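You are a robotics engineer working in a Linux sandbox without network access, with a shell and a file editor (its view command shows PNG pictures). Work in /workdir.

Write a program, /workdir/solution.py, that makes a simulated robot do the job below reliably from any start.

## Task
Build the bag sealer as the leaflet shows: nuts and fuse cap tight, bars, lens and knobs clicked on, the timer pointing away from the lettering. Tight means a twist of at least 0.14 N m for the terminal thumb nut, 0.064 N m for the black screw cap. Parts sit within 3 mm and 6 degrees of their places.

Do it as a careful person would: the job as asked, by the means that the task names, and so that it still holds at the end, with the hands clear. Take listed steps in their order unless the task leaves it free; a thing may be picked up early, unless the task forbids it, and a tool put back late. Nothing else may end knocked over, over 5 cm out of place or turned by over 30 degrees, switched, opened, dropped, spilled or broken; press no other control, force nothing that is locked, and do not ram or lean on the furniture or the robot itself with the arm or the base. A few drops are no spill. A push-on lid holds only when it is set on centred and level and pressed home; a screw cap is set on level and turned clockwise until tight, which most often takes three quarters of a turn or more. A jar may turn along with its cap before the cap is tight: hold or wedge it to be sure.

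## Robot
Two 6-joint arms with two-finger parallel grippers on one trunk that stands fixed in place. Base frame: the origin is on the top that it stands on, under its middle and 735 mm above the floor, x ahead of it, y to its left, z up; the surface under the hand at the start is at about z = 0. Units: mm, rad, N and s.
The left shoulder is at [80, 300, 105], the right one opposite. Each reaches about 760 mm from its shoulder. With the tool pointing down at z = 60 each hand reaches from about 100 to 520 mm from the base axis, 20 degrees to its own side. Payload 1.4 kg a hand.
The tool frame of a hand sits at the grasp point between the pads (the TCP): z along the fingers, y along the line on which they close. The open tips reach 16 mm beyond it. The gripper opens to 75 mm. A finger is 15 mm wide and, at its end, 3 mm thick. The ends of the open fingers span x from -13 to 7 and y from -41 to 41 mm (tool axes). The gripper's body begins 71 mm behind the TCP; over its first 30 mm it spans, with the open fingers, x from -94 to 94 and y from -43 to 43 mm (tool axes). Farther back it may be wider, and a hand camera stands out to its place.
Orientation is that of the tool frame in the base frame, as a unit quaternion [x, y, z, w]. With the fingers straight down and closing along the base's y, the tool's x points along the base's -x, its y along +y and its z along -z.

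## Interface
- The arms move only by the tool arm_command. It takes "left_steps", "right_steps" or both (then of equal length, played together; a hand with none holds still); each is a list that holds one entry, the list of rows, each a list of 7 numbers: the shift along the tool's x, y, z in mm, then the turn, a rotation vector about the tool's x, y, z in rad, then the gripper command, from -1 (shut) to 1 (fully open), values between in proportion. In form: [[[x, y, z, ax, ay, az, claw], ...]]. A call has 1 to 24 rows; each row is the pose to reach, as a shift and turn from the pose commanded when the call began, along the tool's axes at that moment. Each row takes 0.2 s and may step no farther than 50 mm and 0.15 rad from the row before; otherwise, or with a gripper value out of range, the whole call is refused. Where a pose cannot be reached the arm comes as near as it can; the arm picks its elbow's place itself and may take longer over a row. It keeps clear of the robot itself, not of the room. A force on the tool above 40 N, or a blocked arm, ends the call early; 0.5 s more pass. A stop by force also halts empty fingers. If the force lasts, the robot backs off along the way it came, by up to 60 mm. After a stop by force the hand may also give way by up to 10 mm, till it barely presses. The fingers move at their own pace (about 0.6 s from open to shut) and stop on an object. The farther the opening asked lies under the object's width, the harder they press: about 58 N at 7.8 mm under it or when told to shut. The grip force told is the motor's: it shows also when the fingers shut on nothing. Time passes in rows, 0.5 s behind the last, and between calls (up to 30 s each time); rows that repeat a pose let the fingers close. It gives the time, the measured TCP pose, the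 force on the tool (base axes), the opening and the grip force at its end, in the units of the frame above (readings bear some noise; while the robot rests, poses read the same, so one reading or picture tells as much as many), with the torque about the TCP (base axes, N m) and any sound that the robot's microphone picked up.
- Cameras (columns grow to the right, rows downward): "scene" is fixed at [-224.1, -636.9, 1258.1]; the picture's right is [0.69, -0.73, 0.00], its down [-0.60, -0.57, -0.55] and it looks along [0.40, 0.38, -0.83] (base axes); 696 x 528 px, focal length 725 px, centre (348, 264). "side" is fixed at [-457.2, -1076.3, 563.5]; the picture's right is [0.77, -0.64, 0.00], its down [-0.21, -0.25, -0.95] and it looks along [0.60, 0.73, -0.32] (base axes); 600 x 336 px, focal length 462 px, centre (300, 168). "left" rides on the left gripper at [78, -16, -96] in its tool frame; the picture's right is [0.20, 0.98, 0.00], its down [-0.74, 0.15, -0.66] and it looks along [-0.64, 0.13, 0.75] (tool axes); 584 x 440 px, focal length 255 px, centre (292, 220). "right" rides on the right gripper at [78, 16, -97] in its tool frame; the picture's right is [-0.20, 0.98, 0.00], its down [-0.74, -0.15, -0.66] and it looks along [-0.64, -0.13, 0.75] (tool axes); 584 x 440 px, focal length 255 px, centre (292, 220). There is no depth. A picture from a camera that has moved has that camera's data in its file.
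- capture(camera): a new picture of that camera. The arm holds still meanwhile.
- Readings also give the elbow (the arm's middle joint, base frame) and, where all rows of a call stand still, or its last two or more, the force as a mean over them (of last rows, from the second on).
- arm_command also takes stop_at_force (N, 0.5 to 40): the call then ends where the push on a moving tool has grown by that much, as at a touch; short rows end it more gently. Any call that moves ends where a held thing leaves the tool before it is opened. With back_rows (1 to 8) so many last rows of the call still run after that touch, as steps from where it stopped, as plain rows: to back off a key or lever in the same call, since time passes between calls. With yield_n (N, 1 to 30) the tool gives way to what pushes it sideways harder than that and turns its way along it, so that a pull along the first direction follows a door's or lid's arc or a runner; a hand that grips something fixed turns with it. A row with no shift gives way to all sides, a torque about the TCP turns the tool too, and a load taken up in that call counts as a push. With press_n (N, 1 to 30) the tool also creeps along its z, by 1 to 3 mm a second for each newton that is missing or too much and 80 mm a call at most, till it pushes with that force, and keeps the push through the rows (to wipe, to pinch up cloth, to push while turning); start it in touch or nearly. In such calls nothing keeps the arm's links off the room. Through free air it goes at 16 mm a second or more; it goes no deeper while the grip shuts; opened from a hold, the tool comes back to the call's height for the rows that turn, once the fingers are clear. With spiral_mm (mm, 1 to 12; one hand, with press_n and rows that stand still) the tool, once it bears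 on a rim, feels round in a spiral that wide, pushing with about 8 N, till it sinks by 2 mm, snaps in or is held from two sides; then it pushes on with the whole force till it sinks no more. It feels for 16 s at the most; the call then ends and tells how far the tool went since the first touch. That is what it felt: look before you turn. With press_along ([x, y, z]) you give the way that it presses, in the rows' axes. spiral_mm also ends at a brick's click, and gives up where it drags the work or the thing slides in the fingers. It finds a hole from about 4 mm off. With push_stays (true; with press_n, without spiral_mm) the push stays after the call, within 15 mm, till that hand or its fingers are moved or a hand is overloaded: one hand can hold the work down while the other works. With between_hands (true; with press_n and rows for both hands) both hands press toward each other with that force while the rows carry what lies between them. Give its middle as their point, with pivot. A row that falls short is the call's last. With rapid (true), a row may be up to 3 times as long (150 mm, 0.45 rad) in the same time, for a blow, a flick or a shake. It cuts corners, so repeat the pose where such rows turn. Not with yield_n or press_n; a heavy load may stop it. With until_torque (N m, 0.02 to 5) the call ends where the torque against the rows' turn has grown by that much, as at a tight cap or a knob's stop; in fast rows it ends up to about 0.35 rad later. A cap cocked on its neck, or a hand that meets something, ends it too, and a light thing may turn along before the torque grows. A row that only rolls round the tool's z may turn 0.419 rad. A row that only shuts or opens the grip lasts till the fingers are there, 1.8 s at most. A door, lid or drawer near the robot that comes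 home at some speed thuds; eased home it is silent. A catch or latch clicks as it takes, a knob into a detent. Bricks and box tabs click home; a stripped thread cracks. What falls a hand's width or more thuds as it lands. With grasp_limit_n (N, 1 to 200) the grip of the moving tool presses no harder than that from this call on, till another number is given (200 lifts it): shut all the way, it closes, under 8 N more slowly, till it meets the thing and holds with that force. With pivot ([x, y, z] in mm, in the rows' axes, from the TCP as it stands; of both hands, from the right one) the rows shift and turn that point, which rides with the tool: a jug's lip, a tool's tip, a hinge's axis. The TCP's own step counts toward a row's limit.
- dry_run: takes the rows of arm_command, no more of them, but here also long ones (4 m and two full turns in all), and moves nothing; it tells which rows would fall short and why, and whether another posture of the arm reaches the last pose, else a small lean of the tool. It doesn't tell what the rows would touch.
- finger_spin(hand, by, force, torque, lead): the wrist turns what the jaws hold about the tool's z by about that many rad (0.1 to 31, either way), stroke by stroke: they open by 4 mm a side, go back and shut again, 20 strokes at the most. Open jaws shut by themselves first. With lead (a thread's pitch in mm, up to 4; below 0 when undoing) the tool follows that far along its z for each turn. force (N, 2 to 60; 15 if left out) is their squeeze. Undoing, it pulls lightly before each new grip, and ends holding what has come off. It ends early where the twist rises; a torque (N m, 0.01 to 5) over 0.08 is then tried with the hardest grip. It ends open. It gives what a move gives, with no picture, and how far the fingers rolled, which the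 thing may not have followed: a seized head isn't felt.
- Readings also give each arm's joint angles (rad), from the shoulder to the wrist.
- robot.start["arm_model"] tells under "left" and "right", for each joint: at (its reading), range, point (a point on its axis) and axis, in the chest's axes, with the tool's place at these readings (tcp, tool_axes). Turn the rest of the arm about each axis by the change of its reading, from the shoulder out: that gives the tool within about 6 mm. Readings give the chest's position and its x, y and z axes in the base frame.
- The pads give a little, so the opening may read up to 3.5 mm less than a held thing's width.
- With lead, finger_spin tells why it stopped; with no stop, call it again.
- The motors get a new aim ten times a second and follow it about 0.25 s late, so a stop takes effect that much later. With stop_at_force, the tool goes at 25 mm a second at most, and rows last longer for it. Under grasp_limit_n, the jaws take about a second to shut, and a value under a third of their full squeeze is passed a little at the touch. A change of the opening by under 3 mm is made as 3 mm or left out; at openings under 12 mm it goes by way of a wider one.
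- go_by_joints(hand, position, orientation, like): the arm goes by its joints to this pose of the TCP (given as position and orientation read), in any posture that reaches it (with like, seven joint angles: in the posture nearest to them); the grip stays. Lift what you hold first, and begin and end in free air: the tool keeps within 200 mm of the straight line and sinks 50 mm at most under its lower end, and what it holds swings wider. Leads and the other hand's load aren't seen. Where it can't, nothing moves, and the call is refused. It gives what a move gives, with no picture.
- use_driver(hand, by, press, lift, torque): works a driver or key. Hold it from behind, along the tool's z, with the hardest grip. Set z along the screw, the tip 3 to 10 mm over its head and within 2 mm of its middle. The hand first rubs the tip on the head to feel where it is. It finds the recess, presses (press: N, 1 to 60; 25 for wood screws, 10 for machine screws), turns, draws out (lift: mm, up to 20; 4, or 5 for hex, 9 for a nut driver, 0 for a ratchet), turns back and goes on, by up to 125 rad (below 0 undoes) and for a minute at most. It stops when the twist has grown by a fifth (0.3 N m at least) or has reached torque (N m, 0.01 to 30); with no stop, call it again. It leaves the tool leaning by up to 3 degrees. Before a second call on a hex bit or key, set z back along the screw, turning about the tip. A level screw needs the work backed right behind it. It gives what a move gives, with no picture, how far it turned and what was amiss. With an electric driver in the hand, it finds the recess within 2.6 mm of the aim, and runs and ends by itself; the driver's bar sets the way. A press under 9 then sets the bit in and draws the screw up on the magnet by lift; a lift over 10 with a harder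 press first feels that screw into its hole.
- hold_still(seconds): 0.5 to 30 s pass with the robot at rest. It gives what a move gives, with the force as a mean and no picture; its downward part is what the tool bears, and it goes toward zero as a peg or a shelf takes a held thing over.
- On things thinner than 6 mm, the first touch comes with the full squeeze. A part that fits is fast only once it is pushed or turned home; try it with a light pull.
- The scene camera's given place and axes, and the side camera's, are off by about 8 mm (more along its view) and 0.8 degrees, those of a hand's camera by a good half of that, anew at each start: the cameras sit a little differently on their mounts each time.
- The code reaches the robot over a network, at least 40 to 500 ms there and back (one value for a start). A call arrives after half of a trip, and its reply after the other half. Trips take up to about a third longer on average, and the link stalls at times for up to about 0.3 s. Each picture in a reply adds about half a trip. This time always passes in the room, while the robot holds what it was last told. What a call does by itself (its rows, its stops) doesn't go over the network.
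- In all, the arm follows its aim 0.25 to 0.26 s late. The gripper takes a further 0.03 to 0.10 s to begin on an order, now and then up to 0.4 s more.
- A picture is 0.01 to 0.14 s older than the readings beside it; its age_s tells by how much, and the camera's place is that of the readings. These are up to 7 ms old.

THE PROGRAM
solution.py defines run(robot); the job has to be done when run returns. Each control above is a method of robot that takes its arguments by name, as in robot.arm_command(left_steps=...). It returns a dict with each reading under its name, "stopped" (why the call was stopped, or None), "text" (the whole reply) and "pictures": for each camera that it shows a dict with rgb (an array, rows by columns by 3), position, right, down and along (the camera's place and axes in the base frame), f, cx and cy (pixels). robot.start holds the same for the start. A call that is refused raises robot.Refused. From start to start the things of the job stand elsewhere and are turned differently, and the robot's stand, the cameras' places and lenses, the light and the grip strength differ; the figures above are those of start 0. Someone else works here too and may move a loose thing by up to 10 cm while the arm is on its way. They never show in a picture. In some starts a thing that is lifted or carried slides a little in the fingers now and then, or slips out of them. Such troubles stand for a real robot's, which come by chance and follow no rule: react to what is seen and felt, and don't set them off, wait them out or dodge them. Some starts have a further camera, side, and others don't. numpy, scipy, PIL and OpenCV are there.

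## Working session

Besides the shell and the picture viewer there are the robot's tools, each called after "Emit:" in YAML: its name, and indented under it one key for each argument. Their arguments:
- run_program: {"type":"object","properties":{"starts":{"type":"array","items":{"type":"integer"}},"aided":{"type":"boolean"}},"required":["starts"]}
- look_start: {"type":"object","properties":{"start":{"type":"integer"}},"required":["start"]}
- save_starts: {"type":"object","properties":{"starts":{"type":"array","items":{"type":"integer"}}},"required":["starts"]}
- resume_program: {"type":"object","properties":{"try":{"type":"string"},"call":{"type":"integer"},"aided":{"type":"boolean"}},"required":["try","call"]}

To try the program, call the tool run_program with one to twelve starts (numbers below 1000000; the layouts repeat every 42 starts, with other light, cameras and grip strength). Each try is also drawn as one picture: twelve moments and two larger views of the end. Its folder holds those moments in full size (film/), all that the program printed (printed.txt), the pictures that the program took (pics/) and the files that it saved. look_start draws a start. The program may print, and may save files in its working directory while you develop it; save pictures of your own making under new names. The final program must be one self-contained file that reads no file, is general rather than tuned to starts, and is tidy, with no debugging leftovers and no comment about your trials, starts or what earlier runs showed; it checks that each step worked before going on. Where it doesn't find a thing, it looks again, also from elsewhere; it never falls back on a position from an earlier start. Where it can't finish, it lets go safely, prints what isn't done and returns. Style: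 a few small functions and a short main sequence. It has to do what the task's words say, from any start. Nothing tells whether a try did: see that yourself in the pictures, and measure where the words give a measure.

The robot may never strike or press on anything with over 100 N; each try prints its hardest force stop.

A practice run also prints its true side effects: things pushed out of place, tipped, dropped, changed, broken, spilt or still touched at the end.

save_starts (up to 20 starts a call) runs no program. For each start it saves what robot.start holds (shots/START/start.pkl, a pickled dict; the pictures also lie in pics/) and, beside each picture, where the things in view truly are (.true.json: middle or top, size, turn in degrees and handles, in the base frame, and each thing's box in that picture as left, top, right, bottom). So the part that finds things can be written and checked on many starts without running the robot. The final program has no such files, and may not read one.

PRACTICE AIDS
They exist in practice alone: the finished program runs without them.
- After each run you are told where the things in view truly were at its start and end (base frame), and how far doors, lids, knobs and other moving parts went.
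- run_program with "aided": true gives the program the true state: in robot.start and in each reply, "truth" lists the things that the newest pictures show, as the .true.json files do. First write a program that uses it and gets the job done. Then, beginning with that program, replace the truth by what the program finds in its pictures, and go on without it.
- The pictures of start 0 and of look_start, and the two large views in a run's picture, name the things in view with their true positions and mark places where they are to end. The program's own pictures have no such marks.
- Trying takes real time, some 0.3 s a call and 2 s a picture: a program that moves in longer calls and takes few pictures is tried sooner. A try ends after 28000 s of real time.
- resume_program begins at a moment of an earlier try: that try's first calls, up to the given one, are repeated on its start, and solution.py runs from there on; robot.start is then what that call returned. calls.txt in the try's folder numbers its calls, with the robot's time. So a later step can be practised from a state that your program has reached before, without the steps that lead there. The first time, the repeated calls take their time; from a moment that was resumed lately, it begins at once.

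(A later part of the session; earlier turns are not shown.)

```bash
cd /workdir && cat src/h_cell.py src/i_find.py
```

```text
# ---------------------------------------------------------------- the work cell

SURVEY = [(0, 340, 175, 9, 0), (0, 430, 150, 13, 0), (25, 430, 150, 13, 0), (40, 340, 175, 9, 0), (15, 340, 175, 9, 0),
          (35, 230, 175, 5, 0), (30, 180, 165, 3, 100), (-10, 230, 175, 5, 0), (-30, 180, 165, 3, -100), (-55, 230, 175, 5, 0),
          (-70, 330, 175, 9, 0), (-45, 340, 175, 9, 0), (-30, 430, 150, 13, 0), (-15, 340, 175, 9, 0)]


class Cell:
    """The two arms and all that is known to be on the table."""

    def __init__(self, robot):
        self.arms = [Arm(robot, side) for side in ("left", "right")]
        self.arms[0].other, self.arms[1].other = self.arms[::-1]
        self.body, self.rest = Thing("body", body_shape()), Thing("rest", REST)
        self.parts = parts(self.body)
        self.trays = [Thing("tray", tray_shape(colour), outline=tray_outline(colour)) for colour in (BLUE, GREY)]
        self.obstacles = [Thing("mast", Shape([rod(55, 0, 110, BLACK, at(30, -20))]), np.eye(4))]
        self.views, self.surveys, self.known = [], 0, False

    def things(self, *but):
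        return [thing for thing in (self.body, *self.trays, self.rest, *self.parts) if thing.T is not None and thing not in but]

    def scenery(self, *but):
        return [(thing.shape, thing.T) for thing in self.things(*but)]

    def ground(self, *but):
        return Ground(self.things(*but) + self.obstacles)

    def level(self, points):
        """The height of the table, the tray or the body's deck under each point."""
        within = lambda thing, *half: (abs(place(inv(thing.T), points)[..., :2]) < half).all(-1)
        return np.maximum(DECK * within(self.body, 175, 55), 6 * (within(self.trays[0], 103, 118) | within(self.trays[1], 103, 118)))

    def survey(self):
        """Looks over the table with each hand, each time from other places, and finds each camera's colour cast and place."""
        ground, shift, self.views = self.ground(), [8 * np.sin(2 * self.surveys), 0, 0, 0, 0], []
        self.surveys += 1
        for arm in self.arms:
            arm.anchor()
            self.travel(arm, posture(arm, *PARKED))
            arm.open(75)
        for arm in self.arms:
            views = []
            for stop in SURVEY:
                choices = posture(arm, *np.add(stop, shift)) + np.outer(np.arange(0, 0.6, 0.05), UP)
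                self.travel(arm, choices[np.argmax(ground.clearance(arm.forward(choices), 75, 20) > 0)], ground)
                views.append(arm.look())
            self.travel(arm, posture(arm, *PARKED), ground)
            gain = TABLE / np.median([tone for view in views for tone in table_tone(view.rgb)], 0)
            arm.gain = arm.gain * gain
            for view in views:
                view.rgb *= gain
                view.T, view.near = arm.given, []
            arm.mount = inv(fit(fingers(75), np.eye(4), doubt((2.5, 2.9, 6), 0.4, arm.given), views[::4]).T) @ arm.given
            for view in views:
                view.near = [(fingers(75, 0.7), inv(arm.mount))]
            self.views += views
        self.place_views()

    def place_views(self):
        for view in self.views:
            view.tool = moved(view.read, view.slopes @ view.arm.flaws)
            view.T = view.tool @ view.arm.mount

    def calibrate(self, marks, blurs):
        """Finds the flaws of both arms together with the places of some large things."""
        cov = block_diag(*[np.diag(FLAW_SIZE ** 2)] * 2, *[doubt((15, 15, 0.01), (0.001, 0.001, 4))] * len(marks))
        slots = np.split(np.eye(len(cov)), np.cumsum([len(FLAW_SIZE)] * 2 + [6] * len(marks))[:-1])
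        for blur in blurs:
            sights = []
            for view, (mark, slot) in itertools.product(self.views, zip(marks, slots[2:])):
                if view.pixels(place(mark.T, mark.outline.points))[1].mean() > 0.2:
                    frame = inv(mark.T) @ view.tool
                    H = slot - adjoint(frame) @ view.slopes @ slots[self.arms.index(view.arm)]
                    sights.append(Sight(view, mark.outline, mark.T, [(m.outline, m.T) for m in marks if m is not mark], H, doubt(0.5, 0.2, frame)))
            found = align(sights, cov, 400, blur, sum((FLAW_MEAN - arm.flaws) @ slot for arm, slot in zip(self.arms, slots)))
            for arm, slot in zip(self.arms, slots):
                arm.flaws = arm.flaws + slot @ found.step
            for mark, slot in zip(marks, slots[2:]):
                mark.T = moved(mark.T, slot @ found.step)
            self.place_views()
        log('calibrated', found.support)

    def travel(self, arm, goal, ground=None):
        """Goes to these joint angles, with the shoulder raised on the way as far as the things on the table ask."""
        ground, start = ground or self.ground(), arm.chain.solve(arm.aim)[0][0]
        load = place(arm.hold, arm.load.points) if arm.load else np.zeros((0, 3))
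        arm.offset = np.eye(4)
        for margin, lifts in itertools.product((16, 6), sorted(itertools.product((0, 0.1, 0.2, 0.35, 0.5, 0.7), repeat=2), key=sum)):
            path = np.array([start, goal]) + np.outer(lifts, UP)
            if ground.clearance(arm.forward(np.linspace(*path, 40)), arm.gap, margin, load).min() > 0:
                return arm.follow([q for q, lift in zip(path, lifts) if lift] + [goal], 30 if arm.load else 45)
        raise Trouble(f"the {arm.side} arm has no free way")

    def make_way(self, arm, tool):
        """Parks the other hand out of this one's way to a pose."""
        aside, parked = (posture(arm.other, *spot) for spot in (ASIDE, PARKED))
        choices = [aside] if abs(tool[1, 3] - arm.other.chain.points[0, 1]) < 170 else [aside, parked]
        if abs(choices - arm.other.q).max(1).min() > 0.1:
            self.travel(arm.other, choices[-1])

    def approach(self, arm, tool, least):
        """Goes to where the hand is safely above a pose, and gives that height."""
        self.make_way(arm, tool)
        ground, load = self.ground(), place(arm.hold, arm.load.points) if arm.load else np.zeros((0, 3))
        height = next((h for h in range(least, 140, 10) if ground.clearance(arm.forward(arm.raised(tool, h)), arm.gap, 10, load) > 4), 140)
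        self.travel(arm, arm.raised(tool, height), ground)
        return height

    def locate(self, arm):
        """Takes a picture and corrects the hand's pose by how the body shows in it."""
        view, body, tool = arm.look(), self.body, arm.tool
        others = self.scenery(body) + ([(arm.load.shape, arm.held)] if arm.load else [])
        fits = []
        for size in itertools.takewhile(lambda _: not fits or fits[0].support < 0.6, (1.5, 5)):
            fits.append(fit(body.shape, body.T, doubt(size, size / 3, inv(body.T) @ tool), [view], others, count=1500))
        found = fits[-1] if fits[-1].support > fits[0].support + 0.02 else fits[0]
        if found.support < 0.35:
            snap(view,[(body.shape,body.T)],'lost')
            raise Trouble("the body is not where it was")
        log('    locate',*('%.2f'%f.support for f in fits), twist(inv(tool) @ body.T @ inv(found.T) @ tool)*DEG)
        arm.offset = body.T @ inv(found.T) @ arm.offset
        view.T = arm.tool @ arm.mount
        return view

    def measure(self, arm, view):
        """Finds how the part sits in the fingers. The farther it seems to have slid in them, the better that has to show."""
        part, tool, pads = arm.load, arm.tool, pose(place(arm.taken, arm.grip.contact))
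        if not arm.holds:
            raise Trouble(f"the {part.name} is not well in the fingers")

        def refit(hold, mm=1, degrees=2, across=1.0):
            cov = doubt((mm, 0.2 * across, mm if mm > 1 else part.sharp), (across, degrees, 0.7 * across), inv(hold) @ pads)
            found = fit(part.shape, tool @ hold, cov, [view], self.scenery())
            return found.support, inv(tool) @ found.T

        (best, hold), taken = refit(arm.taken), arm.taken
        log('    measure %.2f'%best, twist(inv(pads)@hold@inv(taken)@pads)*DEG)
        for swing, mm, degrees in [(0, 4, 10)] + [(swing, 1, 2) for swing in (-5, 5, -10, 10) if not part.round]:
            support, slid = refit(refit(pads @ turn(Y, swing) @ inv(pads) @ taken, mm, degrees, 0.1)[1])
            slide = twist(inv(pads) @ slid @ inv(taken) @ pads)
            support -= 0.04 + 0.012 * norm(slide[:3]) + 0.2 * norm(slide[3:])
            if support > best:
                log('    SLID %.2f'%support, slide*DEG)
                best, hold, arm.taken = support, slid, slid
        arm.hold = inv(tool) @ pointed(part, tool @ hold, [view], 25)
        snap(view,[(part.shape,arm.held),(self.body.shape,self.body.T)],'m_'+part.name)


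# ---------------------------------------------------------------- finding things

# the order of the search, and the height at which each part shows best from above; 0: by its glitter, not its colour
SEEK_AT = {"lever": 30, "insulator": 13, "strip": 13, "cover": 13, "bar": 13, "knob": 30, "pin": 13, "timer": 13,
           "cap": 13, "lens": 13, "nut": 13, "spring": 0, "fuse": 0}
CELL = 2
GRID = np.dstack(np.mgrid[40:680:CELL, -600:640:CELL]).astype(np.float32)


def grown(mask, cells):
    return cv2.dilate(mask.astype(np.uint8), np.ones((2 * cells + 1,) * 2, np.uint8)) > 0


def mosaic(views, heights, things):
    """The table from above: the mean colour in which the views show each cell at its height."""
    points = np.dstack([GRID, heights + 0 * GRID[..., 0]])
    total, weights = np.zeros(points.shape, np.float32), np.zeros(points.shape[:2], np.float32)
    for view in views:
        uv, shown = view.pixels(points)
        hidden = np.zeros(shown[2::4, 2::4].shape, bool)
        hidden[shown[2::4, 2::4]] = view.cast(things, points[2::4, 2::4][shown[2::4, 2::4]])[0] < 0
        distance = norm(points - view.T[:3, 3], axis=2)
        weight = (shown & (distance < 520) & ~grown(hidden, 1).repeat(4, 0).repeat(4, 1)) * (300 / distance) ** 3
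        total += weight[..., None] * view.colours(uv)
        weights += weight
    return np.where(weights[..., None] > 0, total / (weights[..., None] + 1e-9), TABLE).astype(np.float32)


def stencil(shape, T):
    """The colours of a shape from above, round the origin; -1 beside it."""
    reach = (abs(place(T, shape.points)[:, :2]).max(0) / CELL).astype(int) + 5
    cells = np.dstack([*np.mgrid[-reach[0]:reach[0] + 1, -reach[1]:reach[1] + 1] * CELL, np.zeros(2 * reach + 1)])
    solid = shape.cast(place(inv(T), 1e4 * Z), place(inv(T), cells.reshape(-1, 3)))[1]
    return np.where(solid >= 0, shape.colours[solid], -1).reshape(cells.shape[:2])


def matches(shape, turns, evidence, count):
    """The places at which the evidence of each colour best fits the shape from above, each with the turns that suit it."""
    scores = []
    for T in turns:
        colours = stencil(shape, T)
        ring = grown(colours >= 0, 4) & ~grown(colours >= 0, 1)
        masks = [(colour, colours == colour) for colour in set(colours.flat) - {-1} if (colours == colour).sum() > 8]
        scores.append(np.mean([cv2.filter2D(evidence(colour), -1, mask / mask.sum() - ring / ring.sum()) for colour, mask in masks], 0))
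    scores = np.array(scores)
    best = scores.max(0)
    for _ in range(count):
        i, j = np.unravel_index(best.argmax(), best.shape)
        near = scores[:, max(i - 1, 0):i + 2, max(j - 1, 0):j + 2].max((1, 2))
        yield best[i, j], [at(*GRID[i, j]) @ turns[k] for k in np.argsort(-near) if near[k] >= 0.8 * near.max() or k == 0]
        best[norm(GRID - GRID[i, j], axis=2) < 20] = -1


def find_block(cell, thing, colour, length, width, height):
    """Puts a large thing where a rectangle of its colour shows, facing as it did."""
    evidence = likeness(mosaic(cell.views, height, [] if thing is cell.body else [(cell.body.shape, cell.body.T)]), colour)
    block = Shape([box((-length / 2, length / 2), (-width / 2, width / 2), (0, 1), colour)])
    score, (T, *_) = next(matches(block, turn(Z, np.arange(-180, 0, 3)), lambda _: evidence, 1))
    log(thing.name,'%.2f'%score,T[:2,3],'%.0f'%np.degrees(np.arctan2(T[1,0],T[0,0])))
    if score < 0.15:
        raise Trouble(f"the {thing.name} is not to be seen")
    thing.T = T if thing.T is None or T[:3, 0] @ thing.T[:3, 0] > 0 else T @ turn(Z, 180)


def find_furniture(cell):
    """Finds the body, the trays and the leaflet, and calibrates the arms on them."""
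    body, bare = cell.body, not cell.parts[0].done
    find_block(cell, body, TEAL, 350, 110, DECK)
    if bare:
        turn_right_way(cell, body, doubt(12, 3))
    cell.calibrate([body], (25, 6))
    for tray, colour in zip(cell.trays, (BLUE, GREY)):
        find_block(cell, tray, colour, 210, 240, 8)
    cell.calibrate([body, *cell.trays], (12, 4))
    if bare:
        for tray in cell.trays:
            turn_right_way(cell, tray, doubt(0.5, 0.1))
    scenery = cell.scenery(*cell.parts)
    evidence = likeness(mosaic(cell.views, 2, scenery), WHITE) * (GRID[..., 0] > cell.trays[1].T[0, 3] + 60)
    foot = Shape([box((0, 40), (-212, 212), (0, 1), WHITE)])
    T = next(matches(foot, turn(Z, np.arange(-20, 21, 4)), lambda _: evidence, 1))[1][0]
    found = fit(LEAFLET, T, doubt((12, 15, 0.01), (0.01, 0.5, 3)), facing(cell.views, T, scenery, 14), scenery, (0.5, 0.2), 200)
    log('leaflet %.2f'%found.support,T[:2,3],found.T[:2,3])
    cell.obstacles[1:] = [Thing("leaflet", LEAFLET, found.T)]


def turn_right_way(cell, thing, cov):
    views = facing(cell.views, at(0, 0, 110) @ thing.T, [], 6)
    fits = [fit(thing.shape, thing.T @ turn(Z, half), cov, views, slack=(0.5, 0.2) if cov[0, 0] < 1 else (5, 2), count=1500) for half in (0, 180)]
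    log('  way',thing.name,['%.3f'%f.support for f in fits])
    if fits[1].support > fits[0].support:
        thing.T = thing.T @ turn(Z, 180)


def facing(views, T, things, count):
    """The nearest views that show a place."""
    point = T[:3, 3] + 6 * Z
    views = [view for view in views if view.pixels(point)[1] and view.cast(things, point[None])[0][0] > -8]
    return sorted(views, key=lambda view: norm(view.T[:3, 3] - point))[:count]


def sparkle(view):
    """A view that shows how much fine detail there is at each pixel."""
    blue, view = np.log(view.rgb[..., 2:].repeat(3, 2) + 15), copy.copy(view)
    view.rgb = cv2.GaussianBlur(abs(blue - cv2.GaussianBlur(blue, (0, 0), 2)), (0, 0), 2)
    return view


def still_there(cell, part, views):
    """Whether the views show a part about where it was last seen."""
    views = [] if part.T is None else facing(views, part.T @ pose(part.middle), cell.scenery(part), 6)
    found = views and fit(part.shape, part.T, doubt(2, 3, pose(part.middle)), views, cell.scenery(part), (0.4, 0.15), 300)
    if found: log('    still',part.name,'%.2f'%found.support)
    part.T = found.T if found and found.support > part.sure else None
    return part.T is not None


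def clues(cell, views):
    """A function that maps how well a colour shows at a height over the furniture; at height 0, how much glitter there is."""
    level, body = cell.level(np.dstack([GRID, GRID[..., 0]])), [(thing.shape, thing.T) for thing in (cell.body, cell.obstacles[-1])]
    backdrops = {WOOD: 1, TEAL: level > 6, BLACK: (GRID[..., 0] < 128) & (abs(abs(GRID[..., 1]) - 300) < 112),
                 **{colour: Ground([tray]).heights(GRID, 12) > 0 for colour, tray in zip((BLUE, GREY), cell.trays)}}
    layer = functools.cache(lambda height: mosaic(views, np.maximum(level - 6, 0) + height, body))

    @functools.cache
    def evidence(height, colour):
        if not height:
            detail = mosaic([sparkle(view) for view in views], np.maximum(level - 6, 0) + 20, body)[..., 0]
            return np.minimum(detail / 0.15, 1) * (detail < 1)
        plain = [where * likeness(layer(height), tone) for tone, where in backdrops.items()]
        return (1 - np.max(plain, 0)) * likeness(layer(height), colour)

    return evidence


def guesses(cell, part, evidence):
    """Three rounds of rough poses for a part, a few for each spot: on free ground, among the other things, and at its seat."""
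    ground, level, height = cell.ground(), cell.level(np.dstack([GRID, GRID[..., 0]])), SEEK_AT[part.name]
    free = Ground([cell.body]).heights(GRID, 4) <= np.maximum(level + 1, DECK - 5)
    free = free & (cell.ground(cell.body, cell.rest, *cell.trays).heights(GRID, 4) == 0)
    if not height:
        free = free * np.where(ground.heights(GRID, 12) > level + 2, 0.35, 1)
    twins = Ground([thing for thing in cell.things() if thing.name == part.name]).heights(GRID, 4) > 0
    spots = lambda mask: matches(part.outline, lying(part), lambda colour: np.float32(evidence(height, colour) * mask), 9)
    laid = lambda T: at(0, 0, cell.level(place(T, part.middle)) + part.perches[0] - place(T, part.points)[:, 2].min()) @ T
    yield ([laid(T) for T in poses[:26]] for _, poses in spots(free))
    yield ([U for T in poses[:13] for U in (laid(T), ground.drop(part, T))] for _, poses in spots(~twins))
    yield [[part.goal @ at(0, 0, z) for z in (part.stop, part.depth)]] if part.base.T is not None else []


def search(cell, part, views, evidence):
    """Gives a part the best pose that the first fruitful round of guesses leads to."""
    best = -np.inf
    for rounds in guesses(cell, part, evidence):
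        for poses in rounds:
            found = best_pose(cell, part, poses, views)
            merit = found.support - 0.1 * sum(norm(spot - place(found.T, part.middle)) < 15 for spot in part.missed)
            log('   ',part.name,'%.2f'%merit,len(poses),'%.2f'%found.support,place(found.T,part.middle),'%.0f'%angle(found.T[:3,2],Z))
            if found.support > part.sure and merit > best:
                best, part.T = merit, found.T
            if best > part.sure + 0.15:
                return
        if best > part.sure:
            return


def seek(cell, wanted, views):
    """Finds these parts in the views. Those that don't show are left without a pose."""
    evidence = clues(cell, views)
    for part in sorted([part for part in wanted if not still_there(cell, part, views)], key=lambda part: list(SEEK_AT).index(part.name)):
        search(cell, part, views, evidence)
        if part.name == "lever" and cell.rest.T is None:
            cell.rest.T = part.T
    for part in wanted:
        if part.T is not None:
            settle_down(cell, part, facing(views, part.T @ pose(part.middle), cell.scenery(part), 6) or views[:1])


def lying(part):
    """The ways in which a part may lie, about the spot that shows best."""
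    tilts = part.rests + (35,) * (part.name == "nut")
    spot, step = {"pin": (9 * Z, 15), "bar": (21 * Z, 6)}.get(part.name, (part.middle, 30 if part.round else 6))
    yaws = lambda tilt: range(0, 360 if tilt % 180 or part.name == "lever" else 1 if part.round else 180, step)
    return [turn(Z, yaw) @ turn(X, tilt) @ pose(-spot) for tilt in tilts for yaw in yaws(tilt)]


def best_pose(cell, part, poses, views):
    """Of some rough poses, the one that the pictures bear out best."""
    scenery, middle = cell.scenery(part), pose(part.middle)
    views = facing(views, poses[0] @ middle, scenery, 6)
    if not views:
        return Fit(None, 0.0, T=poses[0])
    cov = doubt((2.5, 2.5, 2) if part.round else (8, 2.5, 2.5), (10, 10, 0.01) if part.round else (4, 1.5, 4), middle)

    def judged(T, cov, views, count):
        found = fit(part.shape, T, cov, views, scenery, (0.4, 0.15), count)
        sunk = cell.level(place(found.T, part.middle)) - place(found.T, part.points)[:, 2].min()
        found.support -= 0.03 * (max(sunk - 5, 0) + (abs(angle(found.T[:3, 2], Z) - part.rests[0]) > 20))
        return found

    fits = sorted((judged(T, cov, views[:4], 80 if part.round else 200) for T in poses), key=lambda found: -found.support)
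    return max((judged(found.T, cov / 2, views, 300) for found in fits[:3]), key=lambda found: found.support)


def settle_down(cell, part, views):
    """Tells which way a part points, and lays it exactly on what is under it unless it leans."""
    turn_round(part, views)
    T, centre = laid_flat(cell, part, part.T), place(part.T, part.middle)
    free, flat = (fit(part.shape, U, doubt(*size, inv(U) @ pose(centre)), views, cell.scenery(part), (1.0, 0.3), 300)
                  for U, size in ((part.T, (1, 1)), (T, ((2, 2, 0.01), (0.01, 0.01, 1)))))
    lean, shift = angle(T[2, :3], part.T[2, :3]), norm(place(T, part.middle) - centre)
    part.steady = shift < 6 and lean < 22 and flat.support > free.support - (0.2 if lean < 3 else 0.07 if part.name != "pin" else 0.02)
    log('      down',part.name,part.steady,'%.1f %.1f  %.2f %.2f'%(angle(T[2, :3], part.T[2, :3]),norm(T[:3, 3] - part.T[:3, 3]),free.support,flat.support))
    part.T = pointed(part, flat.T if part.steady else free.T, views)


def laid_flat(cell, part, T):
    """The nearest pose in which a part rests on what is under it."""
    side, centre = unit(T[2, :3] * [part.round, 1, 0] + 1e-6 * Y), place(T, part.middle)
    up = T[:3, :3] @ max((np.sin(tilt) * side + np.cos(tilt) * Z for tilt in rad(part.rests)), key=lambda up: up @ T[2, :3])
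    T = pose(centre, unit(np.cross(up, Z)) * rad(angle(up, Z))) @ pose(-centre) @ T
    over = place(T, part.shape.points)[:, 2].min() - cell.level(centre)
    return at(0, 0, min(np.subtract(part.perches, over), key=abs)) @ T


def landed(cell, part, T):
    """Where a part comes to rest that is let go aslant: it tips over its lowest edge."""
    flat, heights = laid_flat(cell, part, T), place(T, part.points)[:, 2]
    edge = part.points[heights < heights.min() + 0.5].mean(0)
    return laid_flat(cell, part, pose(place(T, edge) - place(flat, edge)) @ flat)


def shade(views, T, points, normal):
    """The mean log brightness of some points of a face, over the views that it faces."""
    points, normal = place(T, points), T[:3, :3] @ normal
    weights = np.array([max(0, unit(view.T[:3, 3] - points[0]) @ normal - 0.25) / norm(view.T[:3, 3] - points[0]) ** 2 for view in views])
    return weights @ [np.log(view.colours(view.pixels(points)[0][None])[..., 0].mean() + 5) for view in views] / (weights.sum() + 1e-7)


def pointed(part, T, views, span=180):
    """The pose turned so that the timer's pointer lies along the dark line on its top. Other parts have none."""
    if part.name != "timer":
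        return T
    turns, scores = T @ turn(Z, np.arange(-span, span)), np.zeros(2 * span)
    points = place(turns, [(x, y, 18) for x in np.arange(-4, 4.1, 0.25) for y in np.arange(3, 11.1)])
    for view in views:
        light = np.log(view.colours(view.pixels(points)[0])[..., 0] + 5).reshape(-1, 33, 9)
        line = np.clip(np.minimum(light[:, :-16], light[:, 16:]) - light[:, 8:-8], 0, None) ** 0.5
        scores += line.mean(2).max(1) * max(0, unit(view.T[:3, 3] - T[:3, 3]) @ T[:3, 2] - 0.2)
    return turns[sum(np.roll(scores, k) for k in range(-3, 4)).argmax()]


def turn_round(part, views):
    """Turns the pose of a part with a bore end over end if the dark middle shows at the other end. True if it does so."""
    if part.name not in RIMS:
        return False
    ring = RIMS[part.name] * turn(Z, np.arange(0, 360, 30))[:, :3, 0]
    poses = part.T, part.T @ pose(2 * part.middle) @ turn(X, 180)
    rims, middles = (np.array([shade(views, T, size * ring, -Z) for T in poses]) for size in (1, 0.35))
    dark = (rims - middles - 0.15) * (rims > 0)
    log('      bore',part.name,dark*100)
    part.T = poses[int(dark[1] > dark[0] + 0.05)]
    return part.T is poses[1]
```

```bash
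cd /workdir && cat src/j_move.py src/k_main.py src/x_log.py src/x_truth.py
```

```text
# ---------------------------------------------------------------- taking a part and laying it down

def clamped(part, grip, hold):
    """How a part that lies between the open fingers will sit once they have shut on it."""
    rolls = part.round and abs(grip.tool[2, 1]) < 0.5
    axis, contact = hold[:3, :3] @ (Z if rolls else grip.tool[:3, 1]), place(hold, grip.contact)
    return pose(contact * [1, 0, 1], np.cross(axis, unit(axis * [1, 0, 1]) if rolls else Y)) @ pose(-contact) @ hold


def reach_for(cell, arm, part, grip):
    """Comes down round a part step by step, looking at it after each. False if it proves to lie the other way round."""
    known, views, lean = part.T, [], 0.5 if part.steady else 4
    arm.open(cell.ground(part).opening(known @ grip.tool, grip.width))
    top = cell.approach(arm, known @ grip.tool, 40)
    cov = doubt((3, 3, 2 * part.sharp), (lean, lean, 4 if part.round else 1.5), inv(known) @ pose(place(known, part.middle)))
    if part.round:
        cov[5] = cov[:, 5] = 0
    for height in [*range(top, 30, -25), 14, 0]:
        goal = arm.raised(part.T @ grip.tool, height)
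        arm.creep(goal)
        if height < 30:
            arm.settle(arm.forward(goal), place(inv(grip.tool), part.ends(0) / 3 + grip.contact), 1.2)
        views.append(arm.look())
        found = fit(part.shape, known, cov, views, cell.scenery(part), (0.3, 0.1), 300)
        part.T = pointed(part, moved(known, found.steps[-1]), views[-1:], 30)
        log('    see h%d'%height,np.array(found.supports)*100, twist(inv(known)@part.T)*DEG, 'miss', twist(inv(arm.tool)@part.T@grip.tool)*DEG)
        snap(views[-1],[(part.shape,part.T)],'p_'+part.name)
        if found.supports[-1] < 0.6 * part.sure:
            raise Trouble(f"the {part.name} is not where it was")
        if height == 14 and turn_round(part, views):
            arm.creep(arm.raised(arm.tool, 30))
            return False
    return True


def pick(cell, arm, part, grip):
    """Grips the part that lies between the fingers, lifts it and looks how it sits."""
    arm.hold = arm.taken = clamped(part, grip, inv(arm.tool) @ part.T)
    arm.grip, arm.source = grip, part.T
    if norm(place(arm.hold, grip.contact) - place(inv(grip.tool), grip.contact)) > 6:
        raise Trouble(f"the fingers did not get round the {part.name}")
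    arm.shut(part.squeeze)
    log('  gap', arm.gap, 'width', grip.width, arm.reply[arm.side+'_grasp_force'])
    if not arm.holds:
        arm.open(grip.width + 10)
        raise Trouble(f"the fingers did not shut on the {part.name} alone")
    arm.load, part.T = part, None
    arm.creep(arm.raised(arm.tool, 25))
    cell.measure(arm, arm.look())


def release(cell, arm):
    part, tool = arm.load, arm.tool
    part.T, part.steady, arm.load = arm.held, False, None
    arm.open(min(cell.ground(part).opening(tool, arm.grip.width), arm.grip.width + 12))
    arm.creep(arm.raised(tool @ at(0, 0, -8), 20))


def set_down(cell, arm, T):
    """Lays the held part down in about this pose, which may be a little aslant, and lets it go."""
    part, tool = arm.load, T @ inv(arm.hold)
    if np.isinf(effort(arm, tool[None], cell.ground(), arm.grip.width)):
        tool = T @ arm.grip.tool
    floor = place(landed(cell, part, T), part.points)[:, 2].min()
    top = cell.approach(arm, tool, 25)
    cell.measure(arm, arm.look())
    tool = at(0, 0, floor - place(tool @ arm.hold, part.points)[:, 2].min()) @ tool
    for height in (*range(top, 10, -20), 3, -2):
        arm.creep(arm.raised(tool, height), 3)
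    release(cell, arm)
    part.T = landed(cell, part, part.T)


# ---------------------------------------------------------------- putting a part in its place

# where to try a part, in mm from its seat: along the camera's view, where a picture tells least, and across it
PECKS = np.array([(0, 0), (0.9, 0.4), (0, -0.4), (1.8, 0), (-0.9, 0), (0, 0.9), (0, -0.9), (-1.8, 0)])


def heights(arm, seat):
    """How far the ends of the held part still are from a seat, along the way in."""
    return place(inv(seat) @ arm.held, arm.load.ends(0))[:, 2]


def way_in(arm, entry):
    """The turn, for each mm, of the one joint that moves the part's tip most nearly along its way in; and a frame with z along that move."""
    _, axes, points = arm.chain.links(arm.joints(entry @ inv(arm.hold)))
    moves = np.cross(axes, place(entry, arm.load.tip * Z) - points) @ entry[:3, :3]
    k = 1 if entry[2, 2] > 0.9 else abs(unit(moves)[:5, 2]).argmax()
    return np.eye(6)[k] / moves[k, 2], entry @ pose(turn=np.cross(Z, unit(moves[k] / moves[k, 2])))


def before(arm, entry, distance):
    """The joint angles that hold the part this far before its entry: the last 8 mm on the arc of one joint, the rest above."""
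    q = arm.joints(entry @ inv(arm.hold)) + min(distance, 8) * way_in(arm, entry)[0]
    return arm.raised(arm.forward(q), max(distance - 8, 0))


def take_bearings(cell, arm):
    """Looks where the hand is, how the part sits in it, and how the thing stands that is to take the part."""
    view, base = cell.locate(arm), arm.load.base
    cell.measure(arm, view)
    if base is not cell.body:
        others = cell.scenery(base) + [(arm.load.shape, arm.held)]
        base.T = fit(base.shape, base.T, doubt((0.5, 0.5, 0.3), (0.7, 1, 0.4)), [view], others, count=800).T
        log('    base',twist(inv(base.goal)@base.T)*DEG)


def line_up(cell, arm, spot, care):
    """Brings the part to 5 mm before a spot over its seat, till the picture shows it there; care weighs the miss in x and y."""
    part = arm.load
    for _ in range(5):
        take_bearings(cell, arm)
        entry = part.goal @ pose(spot)
        goal, points = arm.forward(before(arm, entry, 5)), place(arm.hold, part.ends(part.tip))
        frame = way_in(arm, entry)[1][:3, :3] * [*care, 1]
        miss = (place(goal, points) - place(arm.tool, points)) @ frame
        log('  miss', miss.ravel(), 'tilt %.1f'%angle(goal[:3,2],arm.tool[:3,2]), 't', arm.reply['t'])
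        if norm(miss[:, :2], axis=1).max() < 0.55 and abs(miss[:, 2]).max() < 2.8:
            return
        arm.settle(goal, points, 0.4, frame)


def enter(arm, entry):
    """Moves the part 3 mm past an entry by one joint alone, so that friction keeps the other joints where they are."""
    rate, length = -way_in(arm, entry)[0], heights(arm, entry).mean() + 3
    aim, q = arm.chain.solve(np.array([arm.aim, arm.read]))[0]
    steps = np.outer(np.minimum(np.arange(2, max(length, 0) + 4, 2), length), rate)
    arm.play(np.where(rate != 0, q + arm.lead(q, np.sign(rate)) + steps, aim))


def wiggle(arm, way):
    """Pushes lightly and rocks the wrist round, to free a part that has caught."""
    push, around = arm.strain(4 * way), np.arange(16) * np.pi / 4
    rocking = np.outer(np.cos(around), [0, 0, 0, 1, 0, 0]) + np.outer(np.sin(around), [0, 0, 0, 0, 1, 1])
    arm.bear(np.vstack([push + rocking * (arm.lead(arm.q, np.ones(6)) + 0.008), push, push]))


def slide_in(arm, seat):
    """Feeds the part toward its seat, to its stop or till it will go no farther."""
    part, wiggles = arm.load, 0 if arm.load.hinged else 2
    while (left := heights(arm, seat).mean() - part.stop) > 0.8:
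        step = min(left + 2, 6)
        arm.creep(arm.joints(seat @ at(0, 0, part.stop + left - step) @ inv(arm.hold)), 2.5)
        state(arm,seat,'  slid')
        if left - (heights(arm, seat).mean() - part.stop) < 0.3 * step:
            if left < 2.5 or not wiggles:
                return
            wiggles -= 1
            wiggle(arm, -seat[:3, 2])
            state(arm,seat,'  wiggled')


def insert(cell, arm):
    """Brings the held part before its seat, slides it in and pushes it home; where it catches, draws back and aims anew."""
    part, entry = arm.load, arm.load.goal @ at(0, 0, arm.load.depth)
    top = cell.approach(arm, arm.forward(before(arm, entry, 8)), 20)
    take_bearings(cell, arm)
    for distance in (*range(top + 8, 15, -20), 6):
        arm.creep(before(arm, entry, distance))
    away = unit(-(inv(arm.hold) @ arm.mount)[:3, 3] * [1, 1, 0])
    for offset in PECKS @ [away, np.cross(Z, away)]:
        line_up(cell, arm, offset + part.depth * Z, (0.3 if part.hinged else 1, 1))
        seat, arm.sounds = part.goal @ pose(offset), ""
        state(arm,seat,'  lined')
        enter(arm, seat @ at(0, 0, part.depth))
        state(arm,seat,'  entered')
        slide_in(arm, seat)
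        take_bearings(cell, arm)
        state(arm,part.goal,'  looked')
        truth_log(cell,arm,part)
        if arm.clicked or heights(arm, part.goal).max() < part.stop + 2.6:
            if bed(cell, arm) if part.hinged else push_home(arm):
                return
        draw_out(arm)
        if angle(arm.hold[:3, 2], arm.grip.tool[2, :3]) > 8:
            break
    raise Trouble(f"the {part.name} does not go in")


def bed(cell, arm):
    """Lowers the lever's hub into the middle of its saddle, to which it does not slide by itself. True if it lies there."""
    part = arm.load
    for _ in range(3):
        arm.creep(before(arm, part.goal, 7))
        line_up(cell, arm, Z, (1, 0.3))
        state(arm,part.goal,'  over bed')
        enter(arm, part.goal @ pose(Z))
        take_bearings(cell, arm)
        state(arm,part.goal,'  bedded')
        truth_log(cell,arm,part)
        if abs((inv(part.goal) @ arm.held)[0, 3]) < 1.5 and heights(arm, part.goal).mean() < 2.6:
            return True
    return False


def draw_out(arm):
    """Takes the held part back along its way in, to before its entry."""
    part = arm.load
    for height in np.r_[heights(arm, part.goal).mean() + 12:part.depth:12, part.depth + 7]:
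        arm.creep(arm.joints(part.goal @ at(0, 0, height) @ inv(arm.hold)))


def push_home(arm):
    """Pushes the part harder and harder, till a step past its click or with the most that it needs. False if it does not stay clicked."""
    way, forces = -arm.held[:3, 2], range(10, arm.load.push + 1, 4)
    try:
        for force in forces:
            last = arm.clicked or force == forces[-1]
            arm.press(force * way)
            state(arm,arm.load.goal,'  push %d'%force)
            if last:
                arm.relax()
                state(arm,arm.load.goal,'  relaxed')
                if arm.clicked:
                    break
    except Trouble:
        arm.relax()
    return arm.clicked or not arm.load.clicks


def inspect(cell, arm, part, height):
    """Looks where a part lies that has been let go and should be this high over its seat."""
    view, frame = cell.locate(arm), pose(part.middle)
    exact, loose = (fit(part.shape, T, doubt(mm, degrees, frame), [view], cell.scenery(part), count=500)
                    for T, mm, degrees in ((part.goal @ at(0, 0, height), (0.7, 0.7, 0.4), 1), (part.T, (2.5, 2.5, 2), 3)))
    part.T = loose.T if loose.support > exact.support + 0.06 else exact.T
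    log('  inspect %.2f %.2f'%(exact.support,loose.support),twist(inv(part.goal)@exact.T)*DEG,twist(inv(part.goal)@loose.T)*DEG)
    snap(view,[(part.shape,part.T)],'r_'+part.name)
    truth_log(cell,arm,part)
    if max(exact.support, loose.support) < 0.6 * part.sure:
        raise Trouble(f"the {part.name} is not where it was let go")


def in_place(part, height):
    """Whether a part is seen to lie at its seat, or no more than this high over it."""
    ends = part.ends(part.middle[2])
    for T in inv(part.goal) @ part.T @ part.symmetries:
        miss = place(T, ends) - ends
        if T[2, 2] > 0.99 and norm(miss[:, :2], axis=1).max() < 2.4 and miss[:, 2].mean() < height + 2.4:
            return True
    return False


# ---------------------------------------------------------------- screwing

IDLE_TWIST = 0.11  # N m that the joints' friction may add to the reading


def stroke(arm, part, path):
    """Grips the part, turns it along a path and opens. True if it resists with more twist than it needs, or the grip slips on it."""
    arm.shut(part.squeeze)
    if not arm.holds:
        raise Trouble(f"the fingers did not shut on the {part.name} alone")
    try:
        arm.trace(path + arm.strain(-2 * Z))
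        tight = arm.reply[arm.side + "_wrist_torque"][2] > part.twist + IDLE_TWIST
    except Trouble as trouble:
        if "left the tool" not in str(trouble):
            raise
        tight = True
    r=arm.reply; log('  stroke',tight,'gap',arm.gap,r[arm.side+'_grasp_force'],'torque',r[arm.side+'_wrist_torque'],'F',r[arm.side+'_wrist_force'],'lag',arm.lag*1000,'t',r['t'])
    arm.open(arm.grip.width + 12)
    return tight


def tighten(cell, part):
    """Turns a nut or cap clockwise, stroke by stroke, down its thread and on till it has three times been felt to be tight."""
    arm, grip, tools = best_stroke(cell, part)
    log('stroke',arm.side,len(tools)*7.5,'lean %.0f'%angle(tools[0,:3,2],-Z))
    arm.open(grip.width + 12)
    top = cell.approach(arm, tools[0], 25)
    cell.locate(arm)
    for height in (*range(top, 10, -20), 0):
        arm.creep(arm.raised(tools[0], height))
    cell.locate(arm)
    path, tight, arm.grip = arm.solve(tools)[0], 0, grip
    for _ in range(11 * 48 // len(tools)):
        arm.settle(tools[0], place(inv(grip.tool), [grip.contact]), 1.5)
        part.thread -= (len(tools) - 1) / 48
        tight += stroke(arm, part, path) and part.thread < 0
        if tight == 3:
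            break
        arm.trace(path[abs(path - arm.q).max(1).argmin() + 1::-1])
    arm.creep(arm.raised(arm.tool, 25))
    inspect(cell, arm, part, 0)
    if tight < 3 or not in_place(part, 0):
        raise Trouble(f"the {part.name} does not come tight")


# ---------------------------------------------------------------- the job

def look_round(cell):
    """Finds the furniture and all parts that are not yet mounted."""
    cell.survey()
    find_furniture(cell)
    for part in cell.parts:
        if part.done:
            part.T = part.goal
        elif part.name == "fuse" and part.T is None:
            part.T = cell.trays[1].T @ SOCKET @ at(0, 0, 6)
    seek(cell, [part for part in cell.parts if not part.done], cell.views)
    cell.known = True
    dev_report(cell)


def let_go(cell):
    """Puts back what a hand still holds, and lifts both hands."""
    for arm in cell.arms:
        with contextlib.suppress(Trouble):
            if arm.load and norm((arm.held - arm.load.goal)[:3, 3]) < arm.load.depth + 4:
                draw_out(arm)
        with contextlib.suppress(Trouble):
            if arm.load and arm.holds:
                set_down(cell, arm, arm.source)
        with contextlib.suppress(Trouble):
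            if arm.claw < -0.99:
                if arm.load:
                    arm.load.T, arm.load = cell.ground().drop(arm.load, arm.held), None
                arm.open(arm.gap + 12)
            arm.creep(arm.raised(arm.tool, 30))


def move(cell, part):
    """One move of a part: into its place, or to where it can be gripped better."""
    try:
        arm, grip, part.T, goal, final = checked_plan(cell, part)
        part.shun(arm, grip)
        if not reach_for(cell, arm, part, grip):
            return
    except Trouble:
        part.forget()
        raise
    pick(cell, arm, part, grip)
    if not final:
        set_down(cell, arm, goal)
        truth_log(cell,arm,part)
        return
    part.seat = inv(part.base.T) @ goal
    insert(cell, arm)
    try:
        release(cell, arm)
    finally:
        part.done = part.clicks and arm.clicked
    truth_log(cell,arm,part)
    if not part.clicks:
        inspect(cell, arm, part, part.loose)


def advance(cell, part):
    """Takes a part one step nearer to being mounted."""
    if part.T is None:
        raise Trouble(f"the {part.name} is not to be seen")
    if part.clicks or not in_place(part, part.loose):
        return move(cell, part)
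    if part.twist:
        tighten(cell, part)
    part.done = True


def mount(cell, part):
    """Gets one part into its place and fast; after any trouble, looks round anew and goes on from what is there."""
    for _ in range(16):
        try:
            if not cell.known or part.T is None:
                look_round(cell)
            advance(cell, part)
        except Trouble as trouble:
            log('TROUBLE',trouble)
            let_go(cell)
            cell.known = False
        if part.done:
            part.T = part.goal
            return
    raise Trouble(f"the {part.name} could not be mounted")


def run(robot):
    watch(robot)
    cell = Cell(robot)
    try:
        for part in cell.parts:
            log('==',part.name,'t',max(a.reply['t'] for a in cell.arms),'cpu %.0f'%time.process_time())
            mount(cell, part)
    except (Trouble, robot.Refused) as trouble:
        print(f"Stopped, as {trouble}. Not done:", ", ".join(part.name for part in cell.parts if not part.done))
        let_go(cell)
    for arm in cell.arms:
        with contextlib.suppress(Trouble):
            cell.travel(arm, posture(arm, *PARKED))
    log('end t',max(a.reply['t'] for a in cell.arms),'cpu',time.process_time())
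import pickle,time,re,traceback
LOG=open('log.txt','w')
np.set_printoptions(suppress=True,linewidth=200,precision=1)
def log(*a): print(*a,file=LOG,flush=True)
DEG=np.r_[1,1,1,57.3,57.3,57.3]
SNAPS=[0]
def snap(view,items,name):
    SNAPS[0]+=1
    pickle.dump(dict(rgb=cv2.imencode('.jpg',np.clip(view.rgb,0,255).astype(np.uint8)[...,::-1],[1,95])[1],T=view.T,items=[([k for k,s in SHAPES.items() if s is sh] or ['body'])[0:1]+[T] for sh,T in items],gap=view.arm.gap,mount=view.arm.mount),open('s%03d_%s.pkl'%(SNAPS[0],name),'wb'))
def sound(arm):
    return ' | '.join(l for l in arm.reply['text'].split('\n') if l and not re.match(r'(t:|stops so far|left_|right_|chest|(left|right) joints allow)',l))
def heard(arm):
    if sound(arm) and arm.reply['t']>0: log('      >>',sound(arm)[:200],[k for k in arm.reply if not re.match(r'(t$|left|right|chest|stopped|text|pictures|truth)',k)])
def state(arm,seat,tag):
    D=inv(seat)@arm.held
    log(tag,D[:3,3],'tilt %.1f'%angle(D[:3,2],Z),'' if len(arm.load.symmetries)>2 else 'yaw %.1f'%np.degrees(np.arctan2(D[1,0],D[0,0])),'F',np.array(arm.reply[arm.side+'_wrist_force'])@seat[:3,:3],'gap',arm.gap)
def truth_log(cell,arm,part): pass
CREEP=open('creep.txt','w')
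def crept(arm,start,change):
    print(arm.side,arm.load.name if arm.load else '-',*('%.4f'%v for v in np.r_[start,change,arm.chain.solve(arm.read)[0][0]-start-change,arm.lead(start+change,np.ones(6))]),file=CREEP,flush=True)
NAMES={'insulator':'white insulator bar','strip':'heating strip','nut':'terminal thumb nut','cover':'brown non-stick cover','bar':'clamp bar','spring':'return spring','fuse':'fuse','timer':'white timer knob','lens':'orange lamp lens','cap':'black screw cap','lever':'sealer arm','pin':'red hinge pin','knob':'black push knob'}
def guess(part,t,sign=1):
    C=at(*t['centre'])@turn(Z,t['yaw'])
    R=turn(X,90) if part.name=='pin' else turn(X,sign*t['tilt'])
    return C@R@pose(-part.middle)
TRUTH={}
def watch(robot):
    cap=robot.capture
    def take(T):
        for t in T: TRUTH[(t['name'],round(t['centre'][0]/8),round(t['centre'][1]/8))]=t
    robot.truth=[]; take(robot.start.get('truth',[]))
    def capture(**k):
        r=cap(**k); take(r.get('truth',[])); robot.truth=r.get('truth',[]); return r
    robot.capture=capture
def from_truth(cell):
    get=lambda n:[t for t in TRUTH.values() if t['name']==n]; flat=lambda t:at(*t['centre'][:2])@turn(Z,t['yaw'])
    find_furniture(cell); seen={}; SH=cell.body.T@inv(flat(get('sealer body')[0])); SH=at(*(cell.body.T-flat(get('sealer body')[0]))[:3,3])
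    for p in cell.parts:
        k=seen[p.name]=seen.get(p.name,-1)+1; t=get(NAMES[p.name])[k]; best=None
        G=[guess(p,t)]
        if t['tilt']>2 or p.name=='pin':
            C=at(*t['centre']); G=[C@turn(Z,y)@turn(X,90 if p.name=='pin' else t['tilt'])@pose(-p.middle) for y in (np.arange(0,360,30) if p.round else t['yaw']+np.array([0,180]))]
        for T in G:
            T=SH@T
            V=sorted([v for v in cell.views if v.pixels(T[:3,3])[1] and v.cast(cell.scenery(),place(T,p.middle[None]))[0][0]>-1],key=lambda v:norm(v.T[:3,3]-T[:3,3]))[:5]
            F=fit(p.shape,T,doubt(3,12 if len(G)>2 else 1,pose(p.middle)),V,cell.scenery(),slack=(.5,.15),count=200)
            if best is None or F.support>best.support: best=F
        p.T=best.T; p.steady=t['tilt']<2; p.T=laid_flat(cell,p,p.T) if p.steady and p.name!='fuse' else p.T
        if p.name=='lever': cell.rest.T=p.T
        if p.name=='cap': settle_down(cell,p,facing(cell.views,p.T@pose(p.middle),cell.scenery(p),6))
        log(p.name,'%.2f'%best.support,place(p.T,p.middle),t['centre'],'tilt %.0f'%angle(p.T[:3,2],Z),t['tilt'])
def true_of(robot,part,B):
    L=[t for t in robot.truth if t['name']==NAMES[part.name]]; b=[t for t in robot.truth if t['name']=='sealer body']
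    B0=B
    if b: B=at(*b[0]['centre'][:2])@turn(Z,b[0]['yaw'])
    want=place(B@inv(B0)@part.goal,part.middle)
    if not L: return None
    t=min(L,key=lambda t:norm(t['centre']-want)); return (t['centre']-want)@B[:3,:3],t['tilt'],(t['yaw']-np.degrees(np.arctan2(B[1,0],B[0,0]))+180)%360-180
def truth_log(cell,arm,part):
    arm.robot.capture(camera=arm.side); LAST[0]=r=true_of(arm.robot,part,cell.body.T); log('  TRUE',part.name,r)
LAST=[None]
def dev_report(cell):
    T=list(TRUTH.values()); TRUTH.clear()
    pickle.dump(dict(views=[(cv2.imencode('.jpg',np.clip(v.rgb*.8,0,255).astype(np.uint8)[...,::-1],[1,96,cv2.IMWRITE_JPEG_SAMPLING_FACTOR,cv2.IMWRITE_JPEG_SAMPLING_FACTOR_444])[1],v.T,v.arm.mount,v.arm.side) for v in cell.views],
        body=cell.body.T,trays=[t.T for t in cell.trays],leaflet=cell.obstacles[-1].T,rest=cell.rest.T,parts=[(p.done,p.T) for p in cell.parts],truth=T,
        arms=[(a.flaws,a.mount) for a in cell.arms]),open('survey%d.pkl'%cell.surveys,'wb'))
    for p in cell.parts:
        L=[t for t in T if t['name']==NAMES[p.name]]
        if p.done or not L: continue
        if p.T is None: log('RES',p.name,'NOT FOUND',[t['centre'] for t in L]); continue
        m=place(p.T,p.middle); t=min(L,key=lambda t:norm(t['centre']-m)); log('RES',p.name,m,m-t['centre'],'tilt %.0f/%d'%(angle(p.T[:3,2],Z),t['tilt']),p.steady)
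```

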